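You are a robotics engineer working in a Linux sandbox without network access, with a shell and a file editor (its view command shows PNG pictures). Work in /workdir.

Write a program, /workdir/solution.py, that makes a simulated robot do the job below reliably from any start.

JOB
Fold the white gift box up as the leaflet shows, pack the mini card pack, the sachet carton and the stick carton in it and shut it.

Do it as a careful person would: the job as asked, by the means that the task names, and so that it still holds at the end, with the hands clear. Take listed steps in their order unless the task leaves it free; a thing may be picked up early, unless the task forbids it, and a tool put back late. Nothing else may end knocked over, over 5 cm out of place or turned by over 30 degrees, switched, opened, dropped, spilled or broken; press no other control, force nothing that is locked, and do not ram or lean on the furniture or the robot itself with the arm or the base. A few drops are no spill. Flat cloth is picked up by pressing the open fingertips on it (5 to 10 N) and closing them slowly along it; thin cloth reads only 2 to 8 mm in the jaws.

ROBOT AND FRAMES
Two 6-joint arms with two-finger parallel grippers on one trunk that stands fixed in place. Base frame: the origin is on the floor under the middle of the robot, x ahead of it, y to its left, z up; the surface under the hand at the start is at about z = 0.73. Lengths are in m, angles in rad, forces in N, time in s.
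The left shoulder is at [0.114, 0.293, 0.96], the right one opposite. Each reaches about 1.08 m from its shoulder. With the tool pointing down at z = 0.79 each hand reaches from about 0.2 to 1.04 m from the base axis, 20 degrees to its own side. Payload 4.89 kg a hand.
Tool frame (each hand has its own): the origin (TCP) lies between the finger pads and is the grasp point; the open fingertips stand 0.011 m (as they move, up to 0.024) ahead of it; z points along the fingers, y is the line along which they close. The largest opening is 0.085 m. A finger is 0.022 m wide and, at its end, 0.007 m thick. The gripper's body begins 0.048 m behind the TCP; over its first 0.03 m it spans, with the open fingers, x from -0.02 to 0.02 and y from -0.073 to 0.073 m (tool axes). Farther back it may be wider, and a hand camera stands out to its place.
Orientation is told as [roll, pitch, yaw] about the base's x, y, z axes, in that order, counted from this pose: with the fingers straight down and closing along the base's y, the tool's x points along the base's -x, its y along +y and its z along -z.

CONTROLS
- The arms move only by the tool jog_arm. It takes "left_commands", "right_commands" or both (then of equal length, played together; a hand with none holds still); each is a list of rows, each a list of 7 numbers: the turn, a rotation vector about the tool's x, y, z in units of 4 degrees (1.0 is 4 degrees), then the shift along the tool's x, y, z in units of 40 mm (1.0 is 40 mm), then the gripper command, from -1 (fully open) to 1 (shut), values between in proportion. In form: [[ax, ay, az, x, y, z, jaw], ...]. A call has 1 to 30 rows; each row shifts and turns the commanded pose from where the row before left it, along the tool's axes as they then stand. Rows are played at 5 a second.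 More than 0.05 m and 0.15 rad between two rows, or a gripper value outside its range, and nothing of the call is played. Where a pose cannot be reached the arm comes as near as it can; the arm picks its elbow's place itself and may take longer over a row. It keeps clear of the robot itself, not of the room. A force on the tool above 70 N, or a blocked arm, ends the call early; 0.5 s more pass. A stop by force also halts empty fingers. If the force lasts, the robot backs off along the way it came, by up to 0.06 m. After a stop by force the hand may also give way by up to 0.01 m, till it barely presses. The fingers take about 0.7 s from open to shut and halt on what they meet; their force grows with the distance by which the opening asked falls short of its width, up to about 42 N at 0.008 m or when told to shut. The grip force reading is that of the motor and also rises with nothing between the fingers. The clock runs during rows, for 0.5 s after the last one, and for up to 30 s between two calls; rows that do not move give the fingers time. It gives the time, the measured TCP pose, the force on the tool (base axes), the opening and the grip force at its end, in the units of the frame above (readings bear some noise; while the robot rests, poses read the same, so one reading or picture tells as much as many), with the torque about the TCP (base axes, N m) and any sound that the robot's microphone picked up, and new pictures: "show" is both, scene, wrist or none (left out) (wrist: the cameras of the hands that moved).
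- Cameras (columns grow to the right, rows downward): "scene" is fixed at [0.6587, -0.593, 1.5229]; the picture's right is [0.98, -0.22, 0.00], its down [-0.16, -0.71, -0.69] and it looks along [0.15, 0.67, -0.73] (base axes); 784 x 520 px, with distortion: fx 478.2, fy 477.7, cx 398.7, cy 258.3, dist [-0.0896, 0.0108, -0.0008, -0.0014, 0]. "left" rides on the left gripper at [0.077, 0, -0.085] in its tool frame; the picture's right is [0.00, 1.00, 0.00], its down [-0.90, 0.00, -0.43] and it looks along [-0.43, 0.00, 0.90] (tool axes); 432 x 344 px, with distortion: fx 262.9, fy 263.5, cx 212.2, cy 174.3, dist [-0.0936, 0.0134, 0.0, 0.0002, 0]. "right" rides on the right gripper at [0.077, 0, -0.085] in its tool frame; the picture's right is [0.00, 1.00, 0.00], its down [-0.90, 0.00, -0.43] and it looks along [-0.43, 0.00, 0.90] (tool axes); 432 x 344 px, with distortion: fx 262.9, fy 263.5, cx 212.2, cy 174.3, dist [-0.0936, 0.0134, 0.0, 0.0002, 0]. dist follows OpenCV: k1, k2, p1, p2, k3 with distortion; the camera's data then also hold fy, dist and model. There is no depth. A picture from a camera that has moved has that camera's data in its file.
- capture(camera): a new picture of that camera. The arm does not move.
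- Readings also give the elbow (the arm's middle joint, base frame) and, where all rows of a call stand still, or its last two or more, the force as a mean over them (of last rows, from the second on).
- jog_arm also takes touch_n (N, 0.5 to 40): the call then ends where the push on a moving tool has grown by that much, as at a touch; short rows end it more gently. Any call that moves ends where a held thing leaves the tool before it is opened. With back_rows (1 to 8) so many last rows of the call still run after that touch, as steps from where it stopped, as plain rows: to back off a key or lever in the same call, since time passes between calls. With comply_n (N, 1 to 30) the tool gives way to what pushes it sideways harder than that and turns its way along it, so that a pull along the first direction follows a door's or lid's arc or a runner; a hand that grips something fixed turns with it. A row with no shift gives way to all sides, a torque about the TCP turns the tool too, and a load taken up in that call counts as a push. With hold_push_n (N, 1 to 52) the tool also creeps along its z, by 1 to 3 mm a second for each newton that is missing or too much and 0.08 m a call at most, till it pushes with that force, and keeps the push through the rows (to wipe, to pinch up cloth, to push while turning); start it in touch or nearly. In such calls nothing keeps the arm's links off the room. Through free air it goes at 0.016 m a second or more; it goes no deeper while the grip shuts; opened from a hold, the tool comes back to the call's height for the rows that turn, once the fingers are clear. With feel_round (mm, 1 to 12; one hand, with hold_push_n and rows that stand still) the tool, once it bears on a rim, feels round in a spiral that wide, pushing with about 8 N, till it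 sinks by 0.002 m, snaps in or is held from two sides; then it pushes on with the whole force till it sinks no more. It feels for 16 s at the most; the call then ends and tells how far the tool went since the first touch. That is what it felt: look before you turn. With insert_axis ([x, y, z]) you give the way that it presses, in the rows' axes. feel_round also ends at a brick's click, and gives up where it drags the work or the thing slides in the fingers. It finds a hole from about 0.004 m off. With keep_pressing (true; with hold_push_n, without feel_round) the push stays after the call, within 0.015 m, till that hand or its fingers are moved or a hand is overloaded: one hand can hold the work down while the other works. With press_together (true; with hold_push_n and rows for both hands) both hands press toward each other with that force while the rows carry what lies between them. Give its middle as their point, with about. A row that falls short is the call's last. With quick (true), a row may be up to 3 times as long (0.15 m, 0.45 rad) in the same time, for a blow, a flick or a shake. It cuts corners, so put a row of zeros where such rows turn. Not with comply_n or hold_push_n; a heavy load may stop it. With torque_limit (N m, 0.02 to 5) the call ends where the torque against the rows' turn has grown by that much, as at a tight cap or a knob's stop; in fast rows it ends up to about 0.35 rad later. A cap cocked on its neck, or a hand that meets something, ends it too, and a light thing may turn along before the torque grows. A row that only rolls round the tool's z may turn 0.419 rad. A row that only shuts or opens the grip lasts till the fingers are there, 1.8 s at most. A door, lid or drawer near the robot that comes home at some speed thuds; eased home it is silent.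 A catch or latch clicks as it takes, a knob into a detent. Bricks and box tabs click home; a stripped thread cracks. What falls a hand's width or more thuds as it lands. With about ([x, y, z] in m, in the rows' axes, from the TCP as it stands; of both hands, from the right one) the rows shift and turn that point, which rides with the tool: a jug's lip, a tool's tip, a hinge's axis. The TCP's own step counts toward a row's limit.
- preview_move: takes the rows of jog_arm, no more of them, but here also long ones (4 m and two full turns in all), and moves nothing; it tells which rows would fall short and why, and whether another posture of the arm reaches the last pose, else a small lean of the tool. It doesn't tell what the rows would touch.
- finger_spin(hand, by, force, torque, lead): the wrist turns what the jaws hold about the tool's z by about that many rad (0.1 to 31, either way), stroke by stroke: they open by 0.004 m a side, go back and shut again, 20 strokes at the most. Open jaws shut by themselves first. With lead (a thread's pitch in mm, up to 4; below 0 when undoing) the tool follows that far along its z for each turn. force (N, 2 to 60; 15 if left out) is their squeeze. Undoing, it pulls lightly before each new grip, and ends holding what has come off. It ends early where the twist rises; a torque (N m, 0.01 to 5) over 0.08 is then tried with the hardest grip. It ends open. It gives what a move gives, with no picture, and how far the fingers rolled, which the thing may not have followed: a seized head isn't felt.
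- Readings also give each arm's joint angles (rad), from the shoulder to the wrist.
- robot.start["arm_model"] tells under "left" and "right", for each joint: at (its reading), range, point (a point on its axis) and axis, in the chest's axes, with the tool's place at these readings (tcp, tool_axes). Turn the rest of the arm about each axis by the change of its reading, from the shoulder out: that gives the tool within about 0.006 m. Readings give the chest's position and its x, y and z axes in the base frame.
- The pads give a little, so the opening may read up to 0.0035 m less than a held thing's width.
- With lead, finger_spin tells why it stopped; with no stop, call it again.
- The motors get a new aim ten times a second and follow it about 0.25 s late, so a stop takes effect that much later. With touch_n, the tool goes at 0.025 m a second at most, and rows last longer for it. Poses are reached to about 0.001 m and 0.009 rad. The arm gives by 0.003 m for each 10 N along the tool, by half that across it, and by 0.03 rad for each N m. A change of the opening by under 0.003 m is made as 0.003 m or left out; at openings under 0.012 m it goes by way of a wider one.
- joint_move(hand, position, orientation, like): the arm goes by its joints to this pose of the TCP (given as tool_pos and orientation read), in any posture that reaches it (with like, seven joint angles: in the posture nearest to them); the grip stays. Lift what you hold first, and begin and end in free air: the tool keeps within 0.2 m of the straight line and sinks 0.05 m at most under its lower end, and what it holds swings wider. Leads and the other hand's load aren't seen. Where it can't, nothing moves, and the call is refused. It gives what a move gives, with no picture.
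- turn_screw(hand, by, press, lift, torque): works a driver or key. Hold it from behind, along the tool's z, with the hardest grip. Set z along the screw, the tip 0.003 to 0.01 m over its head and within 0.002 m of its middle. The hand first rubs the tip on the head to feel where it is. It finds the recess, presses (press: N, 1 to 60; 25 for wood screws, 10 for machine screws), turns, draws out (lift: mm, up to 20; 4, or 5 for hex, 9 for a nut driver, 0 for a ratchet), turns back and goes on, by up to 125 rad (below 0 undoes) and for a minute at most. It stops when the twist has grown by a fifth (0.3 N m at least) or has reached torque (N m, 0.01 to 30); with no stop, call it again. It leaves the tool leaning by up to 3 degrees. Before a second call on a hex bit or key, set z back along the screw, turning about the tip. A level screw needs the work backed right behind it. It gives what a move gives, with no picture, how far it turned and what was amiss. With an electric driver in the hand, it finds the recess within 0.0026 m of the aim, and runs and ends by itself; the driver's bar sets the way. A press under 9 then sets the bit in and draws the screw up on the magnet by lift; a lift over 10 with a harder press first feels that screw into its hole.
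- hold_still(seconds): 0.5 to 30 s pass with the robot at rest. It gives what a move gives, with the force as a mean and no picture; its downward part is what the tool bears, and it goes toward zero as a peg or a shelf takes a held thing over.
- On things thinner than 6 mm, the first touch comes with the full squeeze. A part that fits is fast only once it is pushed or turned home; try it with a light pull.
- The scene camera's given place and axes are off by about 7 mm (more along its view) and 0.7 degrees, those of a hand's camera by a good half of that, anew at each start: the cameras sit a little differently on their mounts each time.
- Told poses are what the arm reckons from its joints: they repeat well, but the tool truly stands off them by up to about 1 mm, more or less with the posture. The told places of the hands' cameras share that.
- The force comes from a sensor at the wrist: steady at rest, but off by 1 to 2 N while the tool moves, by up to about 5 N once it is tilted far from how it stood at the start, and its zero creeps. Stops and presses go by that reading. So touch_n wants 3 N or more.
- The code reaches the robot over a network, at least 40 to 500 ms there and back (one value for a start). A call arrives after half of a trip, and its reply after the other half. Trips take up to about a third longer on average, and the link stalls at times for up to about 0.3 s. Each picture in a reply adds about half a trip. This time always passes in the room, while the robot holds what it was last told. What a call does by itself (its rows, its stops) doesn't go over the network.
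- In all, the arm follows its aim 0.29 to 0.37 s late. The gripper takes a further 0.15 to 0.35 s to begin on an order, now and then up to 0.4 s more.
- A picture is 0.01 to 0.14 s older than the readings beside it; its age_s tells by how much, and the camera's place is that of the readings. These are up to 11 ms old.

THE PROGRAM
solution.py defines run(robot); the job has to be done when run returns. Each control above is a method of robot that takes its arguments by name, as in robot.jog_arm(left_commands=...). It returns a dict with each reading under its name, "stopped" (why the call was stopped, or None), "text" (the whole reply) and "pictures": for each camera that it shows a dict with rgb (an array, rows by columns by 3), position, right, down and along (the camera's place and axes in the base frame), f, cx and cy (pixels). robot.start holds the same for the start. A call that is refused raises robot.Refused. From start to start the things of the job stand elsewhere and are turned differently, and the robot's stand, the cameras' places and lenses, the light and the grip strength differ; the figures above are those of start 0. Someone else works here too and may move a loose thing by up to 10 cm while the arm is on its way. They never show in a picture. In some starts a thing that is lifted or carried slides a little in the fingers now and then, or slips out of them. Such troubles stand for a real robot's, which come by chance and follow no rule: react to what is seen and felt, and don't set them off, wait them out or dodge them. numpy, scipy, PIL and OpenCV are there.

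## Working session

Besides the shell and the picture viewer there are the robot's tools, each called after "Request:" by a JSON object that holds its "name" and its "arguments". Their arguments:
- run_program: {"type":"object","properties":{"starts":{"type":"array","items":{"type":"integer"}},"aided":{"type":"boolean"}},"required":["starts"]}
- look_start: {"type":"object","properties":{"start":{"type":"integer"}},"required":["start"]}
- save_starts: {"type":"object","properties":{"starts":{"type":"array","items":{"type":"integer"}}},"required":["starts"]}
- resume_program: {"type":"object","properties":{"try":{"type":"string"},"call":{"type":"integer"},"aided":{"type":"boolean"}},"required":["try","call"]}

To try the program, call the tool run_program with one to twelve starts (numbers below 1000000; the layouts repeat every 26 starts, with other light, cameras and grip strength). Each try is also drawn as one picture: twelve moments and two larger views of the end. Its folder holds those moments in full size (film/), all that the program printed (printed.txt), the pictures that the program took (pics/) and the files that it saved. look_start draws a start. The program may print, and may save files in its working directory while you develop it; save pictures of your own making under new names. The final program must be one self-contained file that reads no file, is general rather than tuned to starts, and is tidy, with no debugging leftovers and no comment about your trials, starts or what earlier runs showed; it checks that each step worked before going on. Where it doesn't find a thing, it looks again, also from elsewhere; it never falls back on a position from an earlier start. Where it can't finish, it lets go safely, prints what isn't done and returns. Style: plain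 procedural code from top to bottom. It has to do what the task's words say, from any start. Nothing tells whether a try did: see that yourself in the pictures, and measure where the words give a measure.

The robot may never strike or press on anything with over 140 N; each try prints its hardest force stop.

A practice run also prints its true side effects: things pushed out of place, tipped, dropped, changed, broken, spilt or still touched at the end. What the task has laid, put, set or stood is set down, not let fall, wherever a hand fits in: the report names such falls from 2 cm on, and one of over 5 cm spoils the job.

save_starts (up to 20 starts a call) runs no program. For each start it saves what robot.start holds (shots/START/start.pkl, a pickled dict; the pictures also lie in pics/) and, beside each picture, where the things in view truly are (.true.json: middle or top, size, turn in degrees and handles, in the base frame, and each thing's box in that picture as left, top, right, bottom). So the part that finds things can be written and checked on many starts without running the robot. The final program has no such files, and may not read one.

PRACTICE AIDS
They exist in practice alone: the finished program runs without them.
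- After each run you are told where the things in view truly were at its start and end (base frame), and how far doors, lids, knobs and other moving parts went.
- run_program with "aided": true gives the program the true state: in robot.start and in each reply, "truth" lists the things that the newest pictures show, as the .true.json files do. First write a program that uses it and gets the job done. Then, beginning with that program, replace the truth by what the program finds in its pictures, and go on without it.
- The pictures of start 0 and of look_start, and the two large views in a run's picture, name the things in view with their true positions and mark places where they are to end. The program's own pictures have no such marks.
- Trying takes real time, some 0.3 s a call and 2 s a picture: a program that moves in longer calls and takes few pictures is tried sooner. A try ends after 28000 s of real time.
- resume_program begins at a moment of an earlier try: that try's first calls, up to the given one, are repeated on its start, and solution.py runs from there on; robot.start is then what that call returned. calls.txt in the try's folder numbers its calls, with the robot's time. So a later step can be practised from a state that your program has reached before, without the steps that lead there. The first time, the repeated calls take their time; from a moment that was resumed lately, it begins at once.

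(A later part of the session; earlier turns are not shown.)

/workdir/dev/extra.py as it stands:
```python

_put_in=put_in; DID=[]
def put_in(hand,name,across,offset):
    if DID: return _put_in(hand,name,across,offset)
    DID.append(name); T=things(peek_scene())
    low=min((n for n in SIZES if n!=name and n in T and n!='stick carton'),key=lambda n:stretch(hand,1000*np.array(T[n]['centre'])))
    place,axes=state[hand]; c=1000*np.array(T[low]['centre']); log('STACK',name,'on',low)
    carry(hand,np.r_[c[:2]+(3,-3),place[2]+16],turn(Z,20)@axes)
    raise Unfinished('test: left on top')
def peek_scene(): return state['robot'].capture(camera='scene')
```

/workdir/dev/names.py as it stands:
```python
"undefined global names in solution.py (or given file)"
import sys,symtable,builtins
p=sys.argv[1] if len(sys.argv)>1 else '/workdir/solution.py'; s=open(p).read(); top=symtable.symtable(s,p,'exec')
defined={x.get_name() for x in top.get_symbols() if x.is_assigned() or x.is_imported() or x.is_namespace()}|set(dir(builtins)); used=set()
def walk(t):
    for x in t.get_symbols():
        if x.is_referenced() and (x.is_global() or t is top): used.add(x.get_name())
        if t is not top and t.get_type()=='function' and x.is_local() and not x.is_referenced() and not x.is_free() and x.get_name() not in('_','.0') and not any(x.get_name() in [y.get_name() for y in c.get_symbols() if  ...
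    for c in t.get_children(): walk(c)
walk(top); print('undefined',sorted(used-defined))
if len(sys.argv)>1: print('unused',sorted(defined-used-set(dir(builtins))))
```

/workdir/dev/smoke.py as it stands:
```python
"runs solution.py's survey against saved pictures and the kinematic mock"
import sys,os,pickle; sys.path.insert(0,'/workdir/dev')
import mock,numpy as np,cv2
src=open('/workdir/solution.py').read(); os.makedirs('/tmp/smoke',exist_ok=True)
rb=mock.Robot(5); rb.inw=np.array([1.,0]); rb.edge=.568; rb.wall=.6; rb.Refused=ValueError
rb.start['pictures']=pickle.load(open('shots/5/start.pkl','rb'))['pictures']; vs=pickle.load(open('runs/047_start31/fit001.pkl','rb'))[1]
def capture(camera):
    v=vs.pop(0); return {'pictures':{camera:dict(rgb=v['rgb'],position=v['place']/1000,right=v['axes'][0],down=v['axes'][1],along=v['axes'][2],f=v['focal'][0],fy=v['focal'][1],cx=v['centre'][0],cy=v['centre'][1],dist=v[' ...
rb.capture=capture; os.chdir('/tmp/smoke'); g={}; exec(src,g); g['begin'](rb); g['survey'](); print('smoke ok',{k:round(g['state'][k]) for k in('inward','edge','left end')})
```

Request:
{"name": "resume_program", "arguments": {"try": "076_start54", "call": 195, "aided": true}}

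```text
start 54: the program ran to its end; ended at 922 s after 126 calls; force stops 0; side effects: none; picture: runs/082_start54/film.png
truly, at the start (base frame, m): white gift box middle [0.661, -0.377, 0.731], turned 136.0 degrees; mini card pack middle [0.944, -0.113, 0.742], turned 99.0 degrees; white gift box inside top [0.66, -0.378, 0.733], turned 136.0 degrees; sachet carton middle [0.865, -0.126, 0.742], turned 98.0 degrees; stick carton middle [1.01, -0.102, 0.742], turned 100.0 degrees; white gift box right back ear middle [0.493, -0.364, 0.731], turned to 0.0 degrees (shut 90.0, open 0.0); white gift box right side middle [0.567, -0.286, 0.731], turned to 0.0 degrees (shut 90.0, open 0.0); white gift box back wall middle [0.585, -0.457, 0.731], turned to -0.0 degrees (shut 90.0, open 0.0); white gift box right lid wing middle [0.423, -0.453, 0.731], turned to 0.0 degrees (shut 90.0, open 0.0); white gift box lid middle [0.512, -0.533, 0.731], turned to 0.0 degrees (shut 90.0, open 0.0); white gift box right front ear middle [0.641, -0.209, 0.731], turned to -0.0 degrees (shut 90.0, open 0.0); white gift box front wall middle [0.738, -0.297, 0.731], turned to -0.0 degrees (shut 90.0, open 0.0); white gift box left back ear middle [0.681, -0.545, 0.731], turned to 0.0 degrees (shut 90.0, open 0.0); white gift box wall top middle [0.76, -0.273, 0.731], turned to -0.0 degrees (shut 90.0, open 0.0); white gift box left side middle [0.756, -0.467, 0.731], turned to 0.0 degrees (shut 90.0, open 0.0); white gift box left lid wing middle [0.596, -0.618, 0.731], turned to 0.0 degrees (shut 90.0, open 0.0)
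truly, at the end (base frame, m): white gift box middle [0.654, -0.322, 0.731], turned 135.0 degrees; mini card pack middle [0.686, -0.351, 0.741], turned -46.0 degrees; sachet carton middle [0.626, -0.289, 0.741], turned 134.0 degrees; stick carton middle [0.613, -0.359, 0.741], turned -45.0 degrees; white gift box lid middle [0.649, -0.327, 0.789], turned to 92.2 degrees (shut 90.0, open 0.0); white gift box wall top middle [0.709, -0.267, 0.79], turned to 87.0 degrees (shut 90.0, open 0.0); white gift box left lid wing middle [0.718, -0.392, 0.767], turned to 96.1 degrees (shut 90.0, open 0.0); white gift box left side middle [0.725, -0.394, 0.761], turned to 89.4 degrees (shut 90.0, open 0.0); white gift box lid flap middle [0.703, -0.272, 0.765], turned to 87.6 degrees (shut 90.0, open 0.0); white gift box left front ear middle [0.76, -0.318, 0.761], turned to 89.6 degrees (shut 90.0, open 0.0); white gift box inner wall middle [0.707, -0.269, 0.761], turned to 92.2 degrees (shut 90.0, open 0.0); white gift box back wall middle [0.595, -0.38, 0.761], turned to 87.9 degrees (shut 90.0, open 0.0); white gift box front wall middle [0.712, -0.264, 0.761], turned to 89.5 degrees (shut 90.0, open 0.0); white gift box right lid wing middle [0.584, -0.257, 0.767], turned to 94.7 degrees (shut 90.0, open 0.0); white gift box right front ear middle [0.658, -0.215, 0.761], turned to 89.6 degrees (shut 90.0, open 0.0); white gift box right side middle [0.582, -0.25, 0.761], turned to 89.5 degrees (shut 90.0, open 0.0)
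truly, parts that move: white gift box right back ear turns from 90 (shut) to 0 (open) degrees: 0 at the start, -35.1 to 159.3 on the way, 90.1 at the end; white gift box right side turns from 90 (shut) to 0 (open) degrees: 0 at the start, 0 to 148.7 on the way, 89.5 at the end; white gift box back wall turns from 90 (shut) to 0 (open) degrees: -0 at the start, -0.2 to 90.4 on the way, 87.9 at the end; white gift box right lid wing turns from 90 (shut) to 0 (open) degrees: 0 at the start, 0 to 160.5 on the way, 94.7 at the end; white gift box lid turns from 90 (shut) to 0 (open) degrees: 0 at the start, -0.4 to 92.6 on the way, 92.2 at the end; white gift box right front ear turns from 90 (shut) to 0 (open) degrees: -0 at the start, -35.2 to 154.5 on the way, 89.6 at the end; white gift box front wall turns from 90 (shut) to 0 (open) degrees: -0 at the start, -0 to 90.4 on the way, 89.5 at the end; white gift box left back ear turns from 90 (shut) to 0 (open) degrees: 0 at the start, -32.2 to 151.3 on the way, 89.5 at the end
```

```bash
cd /workdir && dev/last 1 'item|grasp|set|STACK|PRINT|DONE|FAIL|stop'; dev/mk pack 76 lift_lid s=56 v=0; dev/mk pack 76 lift_lid s=63 v=0;  dev/mk pack 76 lift_lid s=57 v=0
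```

```text
#### runs/082_start54
 item1 mini s [-58 -354] r0.9 err [-0.1 -1.3] -1 z742
 item2 sach s [-11 -289] r1.3 err [-0.5 -0.9] -1 z742
 item3 stic s [-97 -409] r0.6 err [0.3 -2] -2 z742
 item5 sach r [-9 -289] r0.4 err [-1.6 0.8] -0 z742
 item6 sach r [-9 -290] r0.4 err [-1.6 1.2] -0 z742
grasp r t650 [-10 -290 7] e [-0.9 -0.4 -0] F [1 -1 2] w47.6 
STACK sachet carton on mini card pack
 stop r [-49 -340 24] F [0 -1 2] row 19  changed by as mu
PRINT Trouble: test: left on top
 item8 sach r [-49 -339] r0.5 err [-1.4 0.3] -0 z758
 item9 sach r [-48 -339] r0.6 err [-1.4 0.8] -0 z758
grasp r t684 [-48 -339 25] e [0 0.8 0.1] F [-1 0 0] w48.0 
 stop r [42 -3 8] F [-0 -0 1] row 19  changed by as mu
set r t693 [42 -3 8] e [0 0 0] F [-0 -0 1] w47.6 
 item11 sach r [43 -3] r0.7 err [-0.9 0.7] -1 z741
 item12 sach r [43 -3] r0.7 err [-1 0.8] -1 z741
 item14 mini r [-56 -355] r0.6 err [-1.1 0.5] -0 z742
 item16 mini r [-35 -327] r0.5 err [-0.8 0.4] -1 z742
 item17 mini r [-35 -327] r0.5 err [-0.8 0.6] -0 z742
grasp r t747 [-35 -326 9] e [0.6 0.2 1.1] F [-0 0 2] w52.0 
 stop r [-45 -3 8] F [-0 -0 1] row 19  changed by as mu
set r t757 [-45 -3 8] e [0 0 0] F [-0 -0 1] w52.0 
 item19 mini r [-44 -3] r0.5 err [-0.5 0.2] -1 z741
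 item20 mini r [-43 -2] r0.5 err [-1.2 0.4] -1 z741
 item22 stic r [-95 -409] r0.5 err [-0.8 -0] -0 z742
 stop r [-111 -433 18] F [1 0 0] row 5  changed by as muc
 item24 stic r [-41 -325] r0.5 err [-1 0.7] -1 z742
 item25 stic r [-40 -326] r0.4 err [-1 1.2] -1 z742
grasp r t814 [-40 -325 8] e [0.2 -0.1 0.1] F [-0 0 -0] w25.6 
set r t825 [0 54 7] e [-0.1 -0.3 2.3] F [0 0 0] w25.6 
 item27 stic r [1 54] r0.4 err [-1.1 1.1] -1 z741
 item28 stic r [2 54] r0.4 err [-1.6 1.2] -2 z741
 item mini r none 31
 item sach r none 32
 item stic r none 33
DONE t922 09:03:05
resume 076_start56 ['195', '603.5', 's', 'hold_still']
resume 076_start63 ['201', '641.3', 's', 'hold_still']
resume 076_start57 ['193', '621.5', 's', 'hold_still']
```

Request:
{"name": "resume_program", "arguments": {"try": "076_start57", "call": 193, "aided": true}}

```text
start 57: the program ran to its end; ended at 786 s after 81 calls; force stops 0; side effects: none; picture: runs/083_start57/film.png
truly, at the start (base frame, m): white gift box middle [0.778, -0.005, 0.731], turned 180.0 degrees; mini card pack middle [0.794, 0.345, 0.742], turned -166.0 degrees; white gift box inside top [0.778, -0.006, 0.733], turned 180.0 degrees; sachet carton middle [0.814, 0.267, 0.742], turned -167.0 degrees; stick carton middle [0.777, 0.41, 0.742], turned -165.0 degrees; white gift box right back ear middle [0.647, -0.112, 0.731], turned to 0.0 degrees (shut 90.0, open 0.0); white gift box right lid wing middle [0.658, -0.224, 0.731], turned to 0.0 degrees (shut 90.0, open 0.0); white gift box back wall middle [0.778, -0.115, 0.731], turned to -0.0 degrees (shut 90.0, open 0.0); white gift box right side middle [0.647, -0.005, 0.731], turned to 0.0 degrees (shut 90.0, open 0.0); white gift box lid middle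 [0.778, -0.221, 0.731], turned to 0.0 degrees (shut 90.0, open 0.0); white gift box lid flap middle [0.778, -0.322, 0.731], turned to 0.0 degrees (shut 90.0, open 0.0); gift tray middle [0.797, 0.333, 0.736], turned -166.0 degrees; white gift box right front ear middle [0.648, 0.103, 0.731], turned to -0.0 degrees (shut 90.0, open 0.0); white gift box left lid wing middle [0.897, -0.224, 0.731], turned to 0.0 degrees (shut 90.0, open 0.0); white gift box left back ear middle [0.908, -0.112, 0.731], turned to 0.0 degrees (shut 90.0, open 0.0); white gift box front wall middle [0.778, 0.106, 0.731], turned to -0.0 degrees (shut 90.0, open 0.0)
truly, at the end (base frame, m): white gift box middle [0.69, -0.033, 0.731], turned -180.0 degrees; mini card pack middle [0.734, -0.028, 0.741], turned 180.0 degrees; white gift box inside top [0.69, -0.034, 0.733], turned -180.0 degrees; sachet carton middle [0.645, -0.028, 0.741], turned -180.0 degrees; stick carton middle [0.692, -0.086, 0.741], turned -179.0 degrees; white gift box lid flap middle [0.691, -0.303, 0.839], turned to 78.5 degrees (shut 90.0, open 0.0); white gift box right lid wing middle [0.596, -0.233, 0.807], turned to 96.1 degrees (shut 90.0, open 0.0); white gift box wall top middle [0.689, 0.046, 0.79], turned to 87.6 degrees (shut 90.0, open 0.0); white gift box lid middle [0.691, -0.238, 0.785], turned to -0.5 degrees (shut 90.0, open 0.0); white gift box front wall middle [0.689, 0.049, 0.761], turned to 89.5 degrees (shut 90.0, open 0.0); white gift box inner wall middle [0.689, 0.042, 0.761], turned to 91.6 degrees (shut 90.0, open 0.0); gift tray middle [0.797, 0.333, 0.736], turned -166.0 degrees; white gift box right side middle [0.588, -0.033, 0.761], turned to 89.2 degrees (shut 90.0, open 0.0)
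truly, parts that move: white gift box right back ear turns from 90 (shut) to 0 (open) degrees: 0 at the start, -31 to 154.3 on the way, 89.4 at the end; white gift box right lid wing turns from 90 (shut) to 0 (open) degrees: 0 at the start, 0 to 162.8 on the way, 96.1 at the end; white gift box back wall turns from 90 (shut) to 0 (open) degrees: -0 at the start, -0.2 to 66.1 on the way, 23.8 at the end; white gift box right side turns from 90 (shut) to 0 (open) degrees: 0 at the start, 0 to 147.8 on the way, 89.2 at the end; white gift box lid turns from 90 (shut) to 0 (open) degrees: 0 at the start, -0.5 to 5.6 on the way, -0.5 at the end; white gift box lid flap turns from 90 (shut) to 0 (open) degrees: 0 at the start, 0 to 133.7 on the way, 78.5 at the end; white gift box right front ear turns from 90 (shut) to 0 (open) degrees: -0 at the start, -31 to 153.7 on the way, 89.6 at the end; white gift box left lid wing turns from 90 (shut) to 0 (open) degrees: 0 at the start, 0 to 160 on the way, 94.3 at the end
```

```bash
cd /workdir && dev/last 1 'item|grasp|set|STACK|PRINT|DONE|FAIL'; rm dev/extra.py; dev/final; python dev/names.py solution.py | grep -v "unused local"; python dev/smoke.py 2>&1 | tail -1; mkdir -p bak/final4 && cp solution.py dev/p_*.py bak/final4/; cat dev/p_lid.py
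```

```text
#### runs/083_start57
 item1 mini s [-106 -375] r0.8 err [-1.9 0.1] -1 z742
 item2 sach s [-126 -298] r1.2 err [-1.4 0.6] -1 z742
 item3 stic s [-90 -440] r0.6 err [-1.5 -0.2] 0 z742
 item6 mini l [-106 -377] r0.6 err [-0.4 0.4] -0 z742
 item7 mini l [-106 -376] r0.6 err [-0.9 -0.1] 0 z742
grasp l t656 [-106 -376 9] e [-0.3 0.2 1.2] F [-0 0 1] w52.1 
STACK mini card pack on sachet carton
PRINT Trouble: test: left on top
 item9 mini l [-130 -296] r0.5 err [-0.8 0.5] 1 z758
 item10 mini l [-129 -296] r0.5 err [-1.4 0.2] 1 z758
grasp l t685 [-129 -295 24] e [-0.5 0.4 0.7] F [-0 0 1] w52.4 
set l t694 [-45 -4 7] e [0.3 0.1 1.9] F [1 -1 2] w52.4 
 item12 mini l [-45 -5] r0.6 err [-0.4 1] 1 z741
 item13 mini l [-44 -4] r0.6 err [-1.2 0.7] 1 z741
 item15 sach l [-126 -299] r0.6 err [-0.4 0.7] 0 z742
 item16 sach l [-126 -299] r0.6 err [-0.9 0.2] 0 z742
grasp l t722 [-126 -299 8] e [-0 -0.3 0.6] F [-0 -0 1] w47.1 
set l t731 [44 -5 7] e [1 -0.5 2.2] F [1 -0 2] w47.1 
 item18 sach l [42 -6] r0.8 err [1.3 1.6] 2 z741
 item19 sach l [44 -5] r0.5 err [-0.3 0.9] 1 z741
 item21 stic l [-91 -442] r0.6 err [0.1 0.1] 2 z742
 item22 stic l [-90 -442] r0.5 err [-0.4 -0] 2 z742
grasp l t759 [-90 -442 8] e [-0 -0.8 0.5] F [0 -0 0] w25.5 
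set l t770 [-2 54 7] e [-2.2 -0.4 2] F [0 -0 1] w25.5 
 item24 stic l [-2 53] r0.4 err [-0.8 0.8] 1 z741
 item25 stic l [-1 54] r0.3 err [-1.5 0.4] 1 z741
DONE t786 09:10:15
1434 lines; longest 120
undefined []
unused ['run']
smoke ok {'inward': 0, 'edge': 569, 'left end': 594}
# ---------------------------------------------------------------- the lid

def fold_flap(attempt):
    """The flap is left springy: its rubbing on the front wall is what keeps the lid shut."""
    travel("right", [rise("right"), at((-15, 350, 130), attitude(0))])
    pin("left", 25, 178, leaning_left(36, -50))
    fold_from_table("flap", np.array([-10, FLAP_Y, HALF]), Y, FLAP, attitude(0, -90, 2), 136 + 5 * attempt)


def fold_far_wing(attempt):
    travel("right", [rise("right"), at((-160, 240, 130), attitude(90))])
    pin("left", 25, 178, leaning_left(36, -50))
    fold_from_table("far wing", np.array([-WING_X, 228, HALF]), -X, WING, attitude(90, 0, 2), 163 + 5 * attempt)


def fold_near_wing(attempt):
    pin("right", -40, 205, attitude(90, 150, 8))
    fold_from_below(np.array([WING_X, 222, HALF]), WING, attitude(-62, -62, 46), 167 + 5 * attempt)


def raise_lid(attempt):
    """Tilt the back wall up from below, so that a finger can later get behind the lid."""
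    slide_box(5)
    pin("right", -20, 20, attitude(175, 180, 6), 28)
    axes = attitude(-38, -38, 58)
    hinge = np.array([90, WALL_Y, HALF])
    points = []
    for angle in np.radians(np.arange(0, 65, 4)):
        radial, ahead = np.cos(angle) * Y + np.sin(angle) * Z, np.cos(angle) * Z - np.sin(angle) * Y
        points.append(hinge + 112 * radial - 17 * ahead)
    lift_from_below(points, axes)


def fold_lid_panels():
    place_box(EDGE_INSET, 112, state["inward"] + 180)
    carry_out(fold_flap, {"flap": (62, 94)}, y=170)
    carry_out(fold_far_wing, {"far wing": (88, 104)}, y=130)
    carry_out(fold_near_wing, {"near wing": (88, 104)}, y=130)


def lift_lid():
    carry_out(raise_lid, {"back wall": (15, 33)}, y=130)
    place_box(122, 85, state["inward"] + 180)
    state["station"] = None


def lid_frame(angle):
    """Directions along the lid and out of its top, with the lid tipped over from upright."""
    cos, sin = np.cos(np.radians(angle)), np.sin(np.radians(angle))
    return cos * Z - sin * Y, cos * Y + sin * Z


def fork(angle, radius=60.0, pitch=None):
    """Open right hand with one finger on the lid and, unless a pitch is given, the other behind the back wall."""
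    radial, normal = lid_frame(angle)
    front = np.array([45, WALL_Y, WALL + HALF]) + radius * radial + HALF * normal
    if pitch is None:
        pitch = np.degrees(np.arccos((WALL_Y + HALF - front[1]) / FORK))
    rear = turn(X, -pitch) @ Y
    return at(front + rear * FORK / 2 + normal * max(0.0, 6.5 * rear @ normal), attitude(0, 90, pitch), FORK)


def on_flap(angle, slope, reach, axes):
    """Left fingertip on the flap, which hangs `slope` degrees inward of plumb, `reach` from its crease."""
    hang, outside = turn(X, slope) @ -Z, turn(X, slope) @ -Y
    crease = np.array([45, WALL_Y, WALL + HALF]) + (FLAP_Y - LID_Y) * lid_frame(angle)[0]
    corner = -11 * axes[:, 0] + 6.5 * np.sign(axes[1, 1]) * axes[:, 1]
    return at(crease + reach * hang + HALF * outside - corner, axes)


def reach_behind_lid():
    """Hold the front wall down and put a finger behind the lid's end; gives the path that stands the lid up."""
    axes = attitude(0, 90, 25)
    path = flap_path(np.array([45, WALL_Y, HALF]), Y, FLAP_Y + HALF - WALL_Y, axes, np.arange(18.0, 90.0, 4.0), 22.0)
    points = [fingertips(waypoint) + turn(X, -25) @ Y * FORK / 2 for waypoint in path]
    for _ in range(3):
        locate(y=20)
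        try:
            go_over("right", points[0] + 28 * Y, axes, FORK, height=230)
            pin("left", 70, -74, attitude(-40, -40, 45), 18, WALL + 2 * HALF)
            return [at(point, axes, FORK) for point in points]
        except Unfinished as trouble:
            print("Trouble:", trouble)
            clear_hands()
    raise Unfinished("the box could not be held to shut it")


def tip_lid_over():
    push("right", reach_behind_lid(), 25, rest=1)
    note("lift", "right")
    push("right", [fork(angle, 128, 25) for angle in np.arange(0, 51, 5)], 25, rest=1)
    note("over", "right")
    push("right", [fork(50, 60, 37)], 25, step=10)
    push("right", [fork(50)], 25, step=3, rest=1)
    note("fork", "right")


def tuck_flap():
    """While the right hand brings the lid down, the left one keeps the flap inside the front wall."""
    axes = attitude(-40, -40, 45)
    move("left", [shifted("left", 12 * Z), shifted("left", (10, -45, 20)), on_flap(62, -68, 36, axes)], step=20, rest=1)
    settle("left")
    push("right", [fork(angle) for angle in (54, 58, 63)], 25, rest=1)
    note("fork", "right")
    push("left", [on_flap(62, slope, 36, axes) for slope in np.arange(-55, -7, 6)], 25, rest=1)
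    note("flap", "left")
    for angle, slope, reach in ((66, -5, 35), (69, -3, 33), (72, -2, 28), (75, -4, 21), (78, -12, 15)):
        push("right", [fork(angle + 2)], 20, rest=1)
        push("left", [on_flap(angle, slope, reach, axes)], 20, rest=1)
        note("tuck", "left")
    move("left", [shifted("left", (0, -25, 3)), shifted("left", (40, -45, 40))], step=10, rest=1)
    note("off", "left")
    move("right", [fork(angle) for angle in (86, 90, 93.5)], step=2, rest=1, touch_n=35)
    note("down", "right")
    wait(5)


def is_shut():
    """Whether the lid lies level on the box and hides what is in it."""
    view = look("right", -45, 0, 0, 250, 15)
    model = best_fit(view, [], [{"back wall": 89.0, "lid": 92.0}])
    note("fit", None, (view, ("back wall", "lid"), model))
    items = [find_item(view, name, to_world((*SLOTS[name], 0)), 130) for name in SIZES]
    showing = any(item and item[2] < 4 for item in items)
    return not showing and model["back wall"] + model["lid"] > 175 and share_seen(view, model) > 0.7


def shut_box():
    tip_lid_over()
    tuck_flap()
    move("right", [shifted("right", (0, 8, 15))], step=4, rest=1)
    travel("right", [rise("right", 220)])
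    note("free", "right")
    clear_hands()
    if not is_shut():
        raise Unfinished("the lid does not stay shut")
```

Request:
{"name": "run_program", "arguments": {"starts": [7800,7801,7802,7803,7804,7805,7806,7807,7808,7809,7810,7821]}}

```text
start 7800: the program ran to its end; ended at 829 s after 290 calls; force stops 0; side effects: none; picture: runs/084_start7800/film.png
truly, at the start (base frame, m): white gift box middle [0.771, 0.045, 0.731], turned -163.0 degrees; mini card pack middle [0.84, 0.388, 0.742], turned -49.0 degrees; white gift box inside top [0.771, 0.043, 0.733], turned -163.0 degrees; sachet carton middle [0.9, 0.441, 0.742], turned -50.0 degrees; stick carton middle [0.79, 0.344, 0.742], turned -48.0 degrees; white gift box right side middle [0.646, 0.007, 0.731], turned to 0.0 degrees (shut 90.0, open 0.0); white gift box right front ear middle [0.615, 0.11, 0.731], turned to -0.0 degrees (shut 90.0, open 0.0); white gift box right back ear middle [0.677, -0.096, 0.731], turned to 0.0 degrees (shut 90.0, open 0.0); white gift box front wall middle [0.739, 0.151, 0.731], turned to -0.0 degrees (shut 90.0, open 0.0); white gift box back wall middle [0.803, -0.062, 0.731], turned to -0.0 degrees (shut 90.0, open 0.0); white gift box wall top middle [0.73, 0.182, 0.731], turned to -0.0 degrees (shut 90.0, open 0.0); white gift box right lid wing middle [0.719, -0.2, 0.731], turned to 0.0 degrees (shut 90.0, open 0.0); white gift box inner wall middle [0.72, 0.212, 0.731], turned to -0.0 degrees (shut 90.0, open 0.0); white gift box lid middle [0.833, -0.163, 0.731], turned to 0.0 degrees (shut 90.0, open 0.0)
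truly, at the end (base frame, m): white gift box middle [0.689, -0.03, 0.731], turned -180.0 degrees; mini card pack middle [0.729, -0.027, 0.741], turned -1.0 degrees; white gift box inside top [0.689, -0.032, 0.733], turned -180.0 degrees; sachet carton middle [0.644, -0.026, 0.741], turned 0.0 degrees; stick carton middle [0.686, -0.085, 0.741], turned 0.0 degrees; white gift box lid middle [0.689, -0.037, 0.789], turned to 92.7 degrees (shut 90.0, open 0.0); white gift box wall top middle [0.689, 0.048, 0.789], turned to 90.9 degrees (shut 90.0, open 0.0); white gift box left lid wing middle [0.784, -0.034, 0.766], turned to 94.9 degrees (shut 90.0, open 0.0); white gift box left side middle [0.791, -0.03, 0.761], turned to 89.5 degrees (shut 90.0, open 0.0); white gift box lid flap middle [0.689, 0.04, 0.763], turned to 87.2 degrees (shut 90.0, open 0.0); white gift box left back ear middle [0.762, -0.108, 0.761], turned to 89.5 degrees (shut 90.0, open 0.0); white gift box inner wall middle [0.689, 0.045, 0.761], turned to 88.4 degrees (shut 90.0, open 0.0); white gift box back wall middle [0.689, -0.113, 0.761], turned to 87.9 degrees (shut 90.0, open 0.0); white gift box front wall middle [0.689, 0.052, 0.761], turned to 89.5 degrees (shut 90.0, open 0.0); white gift box right lid wing middle [0.594, -0.034, 0.766], turned to 94.6 degrees (shut 90.0, open 0.0); white gift box right front ear middle [0.617, 0.048, 0.761], turned to 89.6 degrees (shut 90.0, open 0.0)
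truly, parts that move: white gift box right side turns from 90 (shut) to 0 (open) degrees: 0 at the start, 0 to 148.8 on the way, 89.4 at the end; white gift box right front ear turns from 90 (shut) to 0 (open) degrees: -0 at the start, -35.4 to 156.3 on the way, 89.6 at the end; white gift box right back ear turns from 90 (shut) to 0 (open) degrees: 0 at the start, -35.3 to 155.9 on the way, 89.7 at the end; white gift box front wall turns from 90 (shut) to 0 (open) degrees: -0 at the start, -0 to 90.5 on the way, 89.5 at the end; white gift box back wall turns from 90 (shut) to 0 (open) degrees: -0 at the start, -0.1 to 90.4 on the way, 87.9 at the end; white gift box wall top turns from 90 (shut) to 0 (open) degrees: -0 at the start, -0 to 96.7 on the way, 90.9 at the end; white gift box right lid wing turns from 90 (shut) to 0 (open) degrees: 0 at the start, 0 to 160.4 on the way, 94.6 at the end; white gift box inner wall turns from 90 (shut) to 0 (open) degrees: -0 at the start, -0 to 108.6 on the way, 88.4 at the end
The box is folded, packed and shut.

start 7801: the program ran to its end; ended at 845 s after 291 calls; force stops 0; side effects: none; picture: runs/084_start7801/film.png
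truly, at the start (base frame, m): white gift box middle [0.554, -0.578, 0.731], turned 133.0 degrees; mini card pack middle [0.801, -0.339, 0.742], turned 2.0 degrees; white gift box inside top [0.553, -0.579, 0.733], turned 133.0 degrees; sachet carton middle [0.798, -0.259, 0.742], turned 1.0 degrees; stick carton middle [0.803, -0.406, 0.742], turned 3.0 degrees; white gift box right back ear middle [0.386, -0.556, 0.731], turned to 0.0 degrees (shut 90.0, open 0.0); white gift box right side middle [0.464, -0.483, 0.731], turned to 0.0 degrees (shut 90.0, open 0.0); white gift box right lid wing middle [0.312, -0.641, 0.731], turned to 0.0 degrees (shut 90.0, open 0.0); white gift box back wall middle [0.473, -0.654, 0.731], turned to -0.0 degrees (shut 90.0, open 0.0); white gift box lid middle [0.397, -0.726, 0.731], turned to 0.0 degrees (shut 90.0, open 0.0); white gift box right front ear middle [0.543, -0.409, 0.731], turned to -0.0 degrees (shut 90.0, open 0.0); white gift box lid flap middle [0.323, -0.795, 0.731], turned to 0.0 degrees (shut 90.0, open 0.0); white gift box front wall middle [0.635, -0.502, 0.731], turned to -0.0 degrees (shut 90.0, open 0.0); white gift box left back ear middle [0.565, -0.746, 0.731], turned to 0.0 degrees (shut 90.0, open 0.0); white gift box left lid wing middle [0.476, -0.815, 0.731], turned to 0.0 degrees (shut 90.0, open 0.0); white gift box wall top middle [0.658, -0.479, 0.731], turned to -0.0 degrees (shut 90.0, open 0.0)
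truly, at the end (base frame, m): white gift box middle [0.592, -0.456, 0.731], turned 135.0 degrees; mini card pack middle [0.627, -0.486, 0.741], turned -44.0 degrees; sachet carton middle [0.564, -0.423, 0.741], turned -44.0 degrees; stick carton middle [0.554, -0.494, 0.741], turned -45.0 degrees; white gift box lid middle [0.587, -0.461, 0.789], turned to 92.7 degrees (shut 90.0, open 0.0); white gift box wall top middle [0.647, -0.4, 0.79], turned to 88.8 degrees (shut 90.0, open 0.0); white gift box left side middle [0.664, -0.528, 0.761], turned to 89.4 degrees (shut 90.0, open 0.0); white gift box lid flap middle [0.641, -0.406, 0.763], turned to 87.1 degrees (shut 90.0, open 0.0); white gift box back wall middle [0.534, -0.515, 0.761], turned to 87.9 degrees (shut 90.0, open 0.0); white gift box inner wall middle [0.644, -0.403, 0.761], turned to 90.5 degrees (shut 90.0, open 0.0); white gift box front wall middle [0.649, -0.398, 0.761], turned to 89.5 degrees (shut 90.0, open 0.0); white gift box right lid wing middle [0.521, -0.392, 0.766], turned to 94.8 degrees (shut 90.0, open 0.0); white gift box right front ear middle [0.596, -0.349, 0.761], turned to 89.6 degrees (shut 90.0, open 0.0); white gift box right side middle [0.52, -0.384, 0.761], turned to 89.5 degrees (shut 90.0, open 0.0); gift tray middle [0.8, -0.327, 0.736], turned 2.0 degrees; box leaflet middle [0.754, -0.831, 0.863], turned -126.0 degrees
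truly, parts that move: white gift box right back ear turns from 90 (shut) to 0 (open) degrees: 0 at the start, -37.6 to 157.4 on the way, 89.5 at the end; white gift box right side turns from 90 (shut) to 0 (open) degrees: 0 at the start, 0 to 149.3 on the way, 89.5 at the end; white gift box right lid wing turns from 90 (shut) to 0 (open) degrees: 0 at the start, 0 to 160.6 on the way, 94.8 at the end; white gift box back wall turns from 90 (shut) to 0 (open) degrees: -0 at the start, -0.1 to 90.4 on the way, 87.9 at the end; white gift box lid turns from 90 (shut) to 0 (open) degrees: 0 at the start, -0.5 to 92.9 on the way, 92.7 at the end; white gift box right front ear turns from 90 (shut) to 0 (open) degrees: -0 at the start, -37.7 to 154.8 on the way, 89.6 at the end; white gift box lid flap turns from 90 (shut) to 0 (open) degrees: 0 at the start, 0 to 133.8 on the way, 87.1 at the end; white gift box front wall turns from 90 (shut) to 0 (open) degrees: -0 at the start, -0 to 90.4 on the way, 89.5 at the end
The box is folded, packed and shut.

start 7802: the program ran to its end; ended at 952 s after 304 calls; force stops 0; side effects: none; picture: runs/084_start7802/film.png
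truly, at the start (base frame, m): white gift box middle [0.661, -0.377, 0.731], turned 136.0 degrees; mini card pack middle [0.944, -0.113, 0.742], turned 99.0 degrees; white gift box inside top [0.66, -0.378, 0.733], turned 136.0 degrees; sachet carton middle [0.865, -0.126, 0.742], turned 98.0 degrees; stick carton middle [1.01, -0.102, 0.742], turned 100.0 degrees; white gift box right back ear middle [0.493, -0.364, 0.731], turned to 0.0 degrees (shut 90.0, open 0.0); white gift box right side middle [0.567, -0.286, 0.731], turned to 0.0 degrees (shut 90.0, open 0.0); white gift box back wall middle [0.585, -0.457, 0.731], turned to -0.0 degrees (shut 90.0, open 0.0); white gift box right lid wing middle [0.423, -0.453, 0.731], turned to 0.0 degrees (shut 90.0, open 0.0); white gift box right front ear middle [0.641, -0.209, 0.731], turned to -0.0 degrees (shut 90.0, open 0.0); white gift box lid middle [0.512, -0.533, 0.731], turned to 0.0 degrees (shut 90.0, open 0.0); white gift box front wall middle [0.738, -0.297, 0.731], turned to -0.0 degrees (shut 90.0, open 0.0); white gift box wall top middle [0.76, -0.273, 0.731], turned to -0.0 degrees (shut 90.0, open 0.0); white gift box left back ear middle [0.681, -0.545, 0.731], turned to 0.0 degrees (shut 90.0, open 0.0); white gift box left side middle [0.756, -0.467, 0.731], turned to 0.0 degrees (shut 90.0, open 0.0); white gift box inner wall middle [0.782, -0.25, 0.731], turned to -0.0 degrees (shut 90.0, open 0.0)
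truly, at the end (base frame, m): white gift box middle [0.661, -0.316, 0.731], turned 136.0 degrees; mini card pack middle [0.696, -0.345, 0.741], turned -44.0 degrees; white gift box inside top [0.66, -0.317, 0.733], turned 136.0 degrees; sachet carton middle [0.631, -0.283, 0.741], turned -45.0 degrees; stick carton middle [0.622, -0.355, 0.741], turned -44.0 degrees; white gift box lid middle [0.657, -0.32, 0.787], turned to 93.4 degrees (shut 90.0, open 0.0); white gift box wall top middle [0.716, -0.259, 0.789], turned to 90.8 degrees (shut 90.0, open 0.0); white gift box left lid wing middle [0.726, -0.385, 0.765], turned to 96.2 degrees (shut 90.0, open 0.0); white gift box left side middle [0.734, -0.387, 0.761], turned to 89.7 degrees (shut 90.0, open 0.0); white gift box back wall middle [0.604, -0.375, 0.761], turned to 88.2 degrees (shut 90.0, open 0.0); white gift box left front ear middle [0.768, -0.31, 0.761], turned to 89.6 degrees (shut 90.0, open 0.0); white gift box lid flap middle [0.711, -0.265, 0.761], turned to 86.5 degrees (shut 90.0, open 0.0); white gift box inner wall middle [0.714, -0.262, 0.761], turned to 88.5 degrees (shut 90.0, open 0.0); white gift box front wall middle [0.719, -0.257, 0.761], turned to 89.5 degrees (shut 90.0, open 0.0); white gift box right front ear middle [0.665, -0.209, 0.761], turned to 89.6 degrees (shut 90.0, open 0.0); white gift box right lid wing middle [0.591, -0.252, 0.765], turned to 96.2 degrees (shut 90.0, open 0.0)
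truly, parts that move: white gift box right back ear turns from 90 (shut) to 0 (open) degrees: 0 at the start, -34.3 to 159.5 on the way, 92.8 at the end; white gift box right side turns from 90 (shut) to 0 (open) degrees: 0 at the start, 0 to 148.5 on the way, 89.6 at the end; white gift box back wall turns from 90 (shut) to 0 (open) degrees: -0 at the start, -0.1 to 90.5 on the way, 88.2 at the end; white gift box right lid wing turns from 90 (shut) to 0 (open) degrees: 0 at the start, 0 to 162.7 on the way, 96.2 at the end; white gift box right front ear turns from 90 (shut) to 0 (open) degrees: -0 at the start, -34.4 to 153.4 on the way, 89.6 at the end; white gift box lid turns from 90 (shut) to 0 (open) degrees: 0 at the start, -0.4 to 93.4 on the way, 93.4 at the end; white gift box front wall turns from 90 (shut) to 0 (open) degrees: -0 at the start, -0 to 90.4 on the way, 89.5 at the end; white gift box wall top turns from 90 (shut) to 0 (open) degrees: -0 at the start, -0 to 97.6 on the way, 90.8 at the end
The box is folded, packed and shut.

start 7803: the program ran to its end; ended at 856 s after 297 calls; force stops 0; side effects: none; picture: runs/084_start7803/film.png
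truly, at the start (base frame, m): white gift box middle [0.695, -0.421, 0.731], turned 134.0 degrees; mini card pack middle [0.89, -0.117, 0.742], turned 130.0 degrees; white gift box inside top [0.694, -0.422, 0.733], turned 134.0 degrees; sachet carton middle [0.829, -0.168, 0.742], turned 129.0 degrees; stick carton middle [0.941, -0.074, 0.742], turned 131.0 degrees; white gift box right lid wing middle [0.453, -0.486, 0.731], turned to 0.0 degrees (shut 90.0, open 0.0); white gift box right back ear middle [0.527, -0.4, 0.731], turned to 0.0 degrees (shut 90.0, open 0.0); white gift box right side middle [0.605, -0.326, 0.731], turned to 0.0 degrees (shut 90.0, open 0.0); white gift box lid middle [0.538, -0.57, 0.731], turned to 0.0 degrees (shut 90.0, open 0.0); white gift box back wall middle [0.615, -0.497, 0.731], turned to -0.0 degrees (shut 90.0, open 0.0); white gift box lid flap middle [0.465, -0.639, 0.731], turned to 0.0 degrees (shut 90.0, open 0.0); white gift box right front ear middle [0.683, -0.252, 0.731], turned to -0.0 degrees (shut 90.0, open 0.0); white gift box left lid wing middle [0.618, -0.659, 0.731], turned to 0.0 degrees (shut 90.0, open 0.0); white gift box left back ear middle [0.707, -0.59, 0.731], turned to 0.0 degrees (shut 90.0, open 0.0); white gift box front wall middle [0.775, -0.344, 0.731], turned to -0.0 degrees (shut 90.0, open 0.0); white gift box left side middle [0.785, -0.515, 0.731], turned to 0.0 degrees (shut 90.0, open 0.0)
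truly, at the end (base frame, m): white gift box middle [0.66, -0.314, 0.731], turned 135.0 degrees; mini card pack middle [0.699, -0.343, 0.741], turned 135.0 degrees; white gift box inside top [0.659, -0.315, 0.733], turned 135.0 degrees; sachet carton middle [0.634, -0.279, 0.741], turned 136.0 degrees; stick carton middle [0.622, -0.352, 0.741], turned 136.0 degrees; white gift box lid middle [0.655, -0.319, 0.787], turned to 94.1 degrees (shut 90.0, open 0.0); white gift box wall top middle [0.715, -0.258, 0.79], turned to 88.9 degrees (shut 90.0, open 0.0); white gift box left side middle [0.732, -0.385, 0.761], turned to 89.6 degrees (shut 90.0, open 0.0); white gift box back wall middle [0.602, -0.373, 0.761], turned to 88.0 degrees (shut 90.0, open 0.0); white gift box left front ear middle [0.766, -0.309, 0.761], turned to 89.6 degrees (shut 90.0, open 0.0); white gift box inner wall middle [0.712, -0.26, 0.761], turned to 90.4 degrees (shut 90.0, open 0.0); white gift box lid flap middle [0.709, -0.264, 0.759], turned to 85.7 degrees (shut 90.0, open 0.0); white gift box front wall middle [0.717, -0.255, 0.761], turned to 89.5 degrees (shut 90.0, open 0.0); white gift box right front ear middle [0.663, -0.207, 0.761], turned to 89.6 degrees (shut 90.0, open 0.0); white gift box right lid wing middle [0.589, -0.25, 0.764], turned to 94.7 degrees (shut 90.0, open 0.0); white gift box right side middle [0.587, -0.242, 0.761], turned to 89.6 degrees (shut 90.0, open 0.0)
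truly, parts that move: white gift box right lid wing turns from 90 (shut) to 0 (open) degrees: 0 at the start, 0 to 160.8 on the way, 94.7 at the end; white gift box right back ear turns from 90 (shut) to 0 (open) degrees: 0 at the start, -41.8 to 159.1 on the way, 89.5 at the end; white gift box right side turns from 90 (shut) to 0 (open) degrees: 0 at the start, 0 to 150.4 on the way, 89.6 at the end; white gift box lid turns from 90 (shut) to 0 (open) degrees: 0 at the start, -0.4 to 94.1 on the way, 94.1 at the end; white gift box back wall turns from 90 (shut) to 0 (open) degrees: -0 at the start, -0.1 to 90.5 on the way, 88 at the end; white gift box lid flap turns from 90 (shut) to 0 (open) degrees: 0 at the start, 0 to 135 on the way, 85.7 at the end; white gift box right front ear turns from 90 (shut) to 0 (open) degrees: -0 at the start, -41.9 to 153.5 on the way, 89.6 at the end; white gift box left lid wing turns from 90 (shut) to 0 (open) degrees: 0 at the start, 0 to 162.8 on the way, 95.9 at the end
The box is folded, packed and shut.

start 7804: the program ran to its end; ended at 936 s after 299 calls; force stops 0; side effects: none; picture: runs/084_start7804/film.png
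truly, at the start (base frame, m): white gift box middle [0.686, -0.357, 0.731], turned 148.0 degrees; mini card pack middle [0.95, -0.117, 0.742], turned -86.0 degrees; white gift box inside top [0.685, -0.358, 0.733], turned 148.0 degrees; sachet carton middle [1.03, -0.112, 0.742], turned -87.0 degrees; stick carton middle [0.883, -0.121, 0.742], turned -85.0 degrees; white gift box right lid wing middle [0.468, -0.481, 0.731], turned to 0.0 degrees (shut 90.0, open 0.0); white gift box right back ear middle [0.518, -0.38, 0.731], turned to 0.0 degrees (shut 90.0, open 0.0); white gift box lid middle [0.572, -0.541, 0.731], turned to 0.0 degrees (shut 90.0, open 0.0); white gift box back wall middle [0.627, -0.451, 0.731], turned to -0.0 degrees (shut 90.0, open 0.0); white gift box lid flap middle [0.519, -0.627, 0.731], turned to 0.0 degrees (shut 90.0, open 0.0); white gift box right side middle [0.574, -0.288, 0.731], turned to 0.0 degrees (shut 90.0, open 0.0); white gift box left lid wing middle [0.672, -0.607, 0.731], turned to 0.0 degrees (shut 90.0, open 0.0); white gift box right front ear middle [0.631, -0.197, 0.731], turned to -0.0 degrees (shut 90.0, open 0.0); white gift box left back ear middle [0.74, -0.517, 0.731], turned to 0.0 degrees (shut 90.0, open 0.0); white gift box left side middle [0.797, -0.426, 0.731], turned to 0.0 degrees (shut 90.0, open 0.0); white gift box front wall middle [0.744, -0.263, 0.731], turned to -0.0 degrees (shut 90.0, open 0.0)
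truly, at the end (base frame, m): white gift box middle [0.659, -0.318, 0.731], turned 135.0 degrees; mini card pack middle [0.692, -0.345, 0.741], turned 134.0 degrees; white gift box inside top [0.657, -0.319, 0.733], turned 135.0 degrees; sachet carton middle [0.629, -0.283, 0.741], turned 135.0 degrees; stick carton middle [0.621, -0.355, 0.741], turned 135.0 degrees; white gift box lid middle [0.654, -0.322, 0.787], turned to 93.9 degrees (shut 90.0, open 0.0); white gift box wall top middle [0.714, -0.262, 0.79], turned to 89.8 degrees (shut 90.0, open 0.0); white gift box left lid wing middle [0.723, -0.388, 0.765], turned to 95.7 degrees (shut 90.0, open 0.0); white gift box left side middle [0.73, -0.39, 0.761], turned to 89.6 degrees (shut 90.0, open 0.0); white gift box left front ear middle [0.765, -0.313, 0.761], turned to 89.6 degrees (shut 90.0, open 0.0); white gift box back wall middle [0.6, -0.376, 0.761], turned to 88.0 degrees (shut 90.0, open 0.0); white gift box lid flap middle [0.708, -0.268, 0.76], turned to 86.0 degrees (shut 90.0, open 0.0); white gift box inner wall middle [0.712, -0.265, 0.761], turned to 89.5 degrees (shut 90.0, open 0.0); white gift box front wall middle [0.717, -0.26, 0.761], turned to 89.5 degrees (shut 90.0, open 0.0); white gift box right front ear middle [0.663, -0.211, 0.761], turned to 89.6 degrees (shut 90.0, open 0.0); white gift box right lid wing middle [0.589, -0.254, 0.765], turned to 96.4 degrees (shut 90.0, open 0.0)
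truly, parts that move: white gift box right lid wing turns from 90 (shut) to 0 (open) degrees: 0 at the start, 0 to 163 on the way, 96.4 at the end; white gift box right back ear turns from 90 (shut) to 0 (open) degrees: 0 at the start, -40.7 to 158.3 on the way, 90 at the end; white gift box lid turns from 90 (shut) to 0 (open) degrees: 0 at the start, -0.4 to 93.9 on the way, 93.9 at the end; white gift box back wall turns from 90 (shut) to 0 (open) degrees: -0 at the start, -0.4 to 90.4 on the way, 88 at the end; white gift box lid flap turns from 90 (shut) to 0 (open) degrees: 0 at the start, 0 to 133.7 on the way, 86 at the end; white gift box right side turns from 90 (shut) to 0 (open) degrees: 0 at the start, 0 to 150.1 on the way, 89.7 at the end; white gift box left lid wing turns from 90 (shut) to 0 (open) degrees: 0 at the start, 0 to 161.9 on the way, 95.7 at the end; white gift box right front ear turns from 90 (shut) to 0 (open) degrees: -0 at the start, -40.8 to 153.8 on the way, 89.6 at the end
The box is folded, packed and shut.

start 7805: the program ran to its end; ended at 811 s after 289 calls; force stops 0; side effects: none; picture: runs/084_start7805/film.png
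truly, at the start (base frame, m): white gift box middle [0.778, -0.005, 0.731], turned 180.0 degrees; mini card pack middle [0.794, 0.345, 0.742], turned -166.0 degrees; white gift box inside top [0.778, -0.006, 0.733], turned 180.0 degrees; sachet carton middle [0.814, 0.267, 0.742], turned -167.0 degrees; stick carton middle [0.777, 0.41, 0.742], turned -165.0 degrees; white gift box right back ear middle [0.647, -0.112, 0.731], turned to 0.0 degrees (shut 90.0, open 0.0); white gift box right side middle [0.647, -0.005, 0.731], turned to 0.0 degrees (shut 90.0, open 0.0); white gift box right lid wing middle [0.658, -0.224, 0.731], turned to 0.0 degrees (shut 90.0, open 0.0); white gift box back wall middle [0.778, -0.115, 0.731], turned to -0.0 degrees (shut 90.0, open 0.0); white gift box right front ear middle [0.648, 0.103, 0.731], turned to -0.0 degrees (shut 90.0, open 0.0); white gift box lid middle [0.778, -0.221, 0.731], turned to 0.0 degrees (shut 90.0, open 0.0); gift tray middle [0.797, 0.333, 0.736], turned -166.0 degrees; white gift box front wall middle [0.778, 0.106, 0.731], turned to -0.0 degrees (shut 90.0, open 0.0); white gift box lid flap middle [0.778, -0.322, 0.731], turned to 0.0 degrees (shut 90.0, open 0.0); white gift box wall top middle [0.778, 0.139, 0.731], turned to -0.0 degrees (shut 90.0, open 0.0); white gift box inner wall middle [0.778, 0.17, 0.731], turned to -0.0 degrees (shut 90.0, open 0.0)
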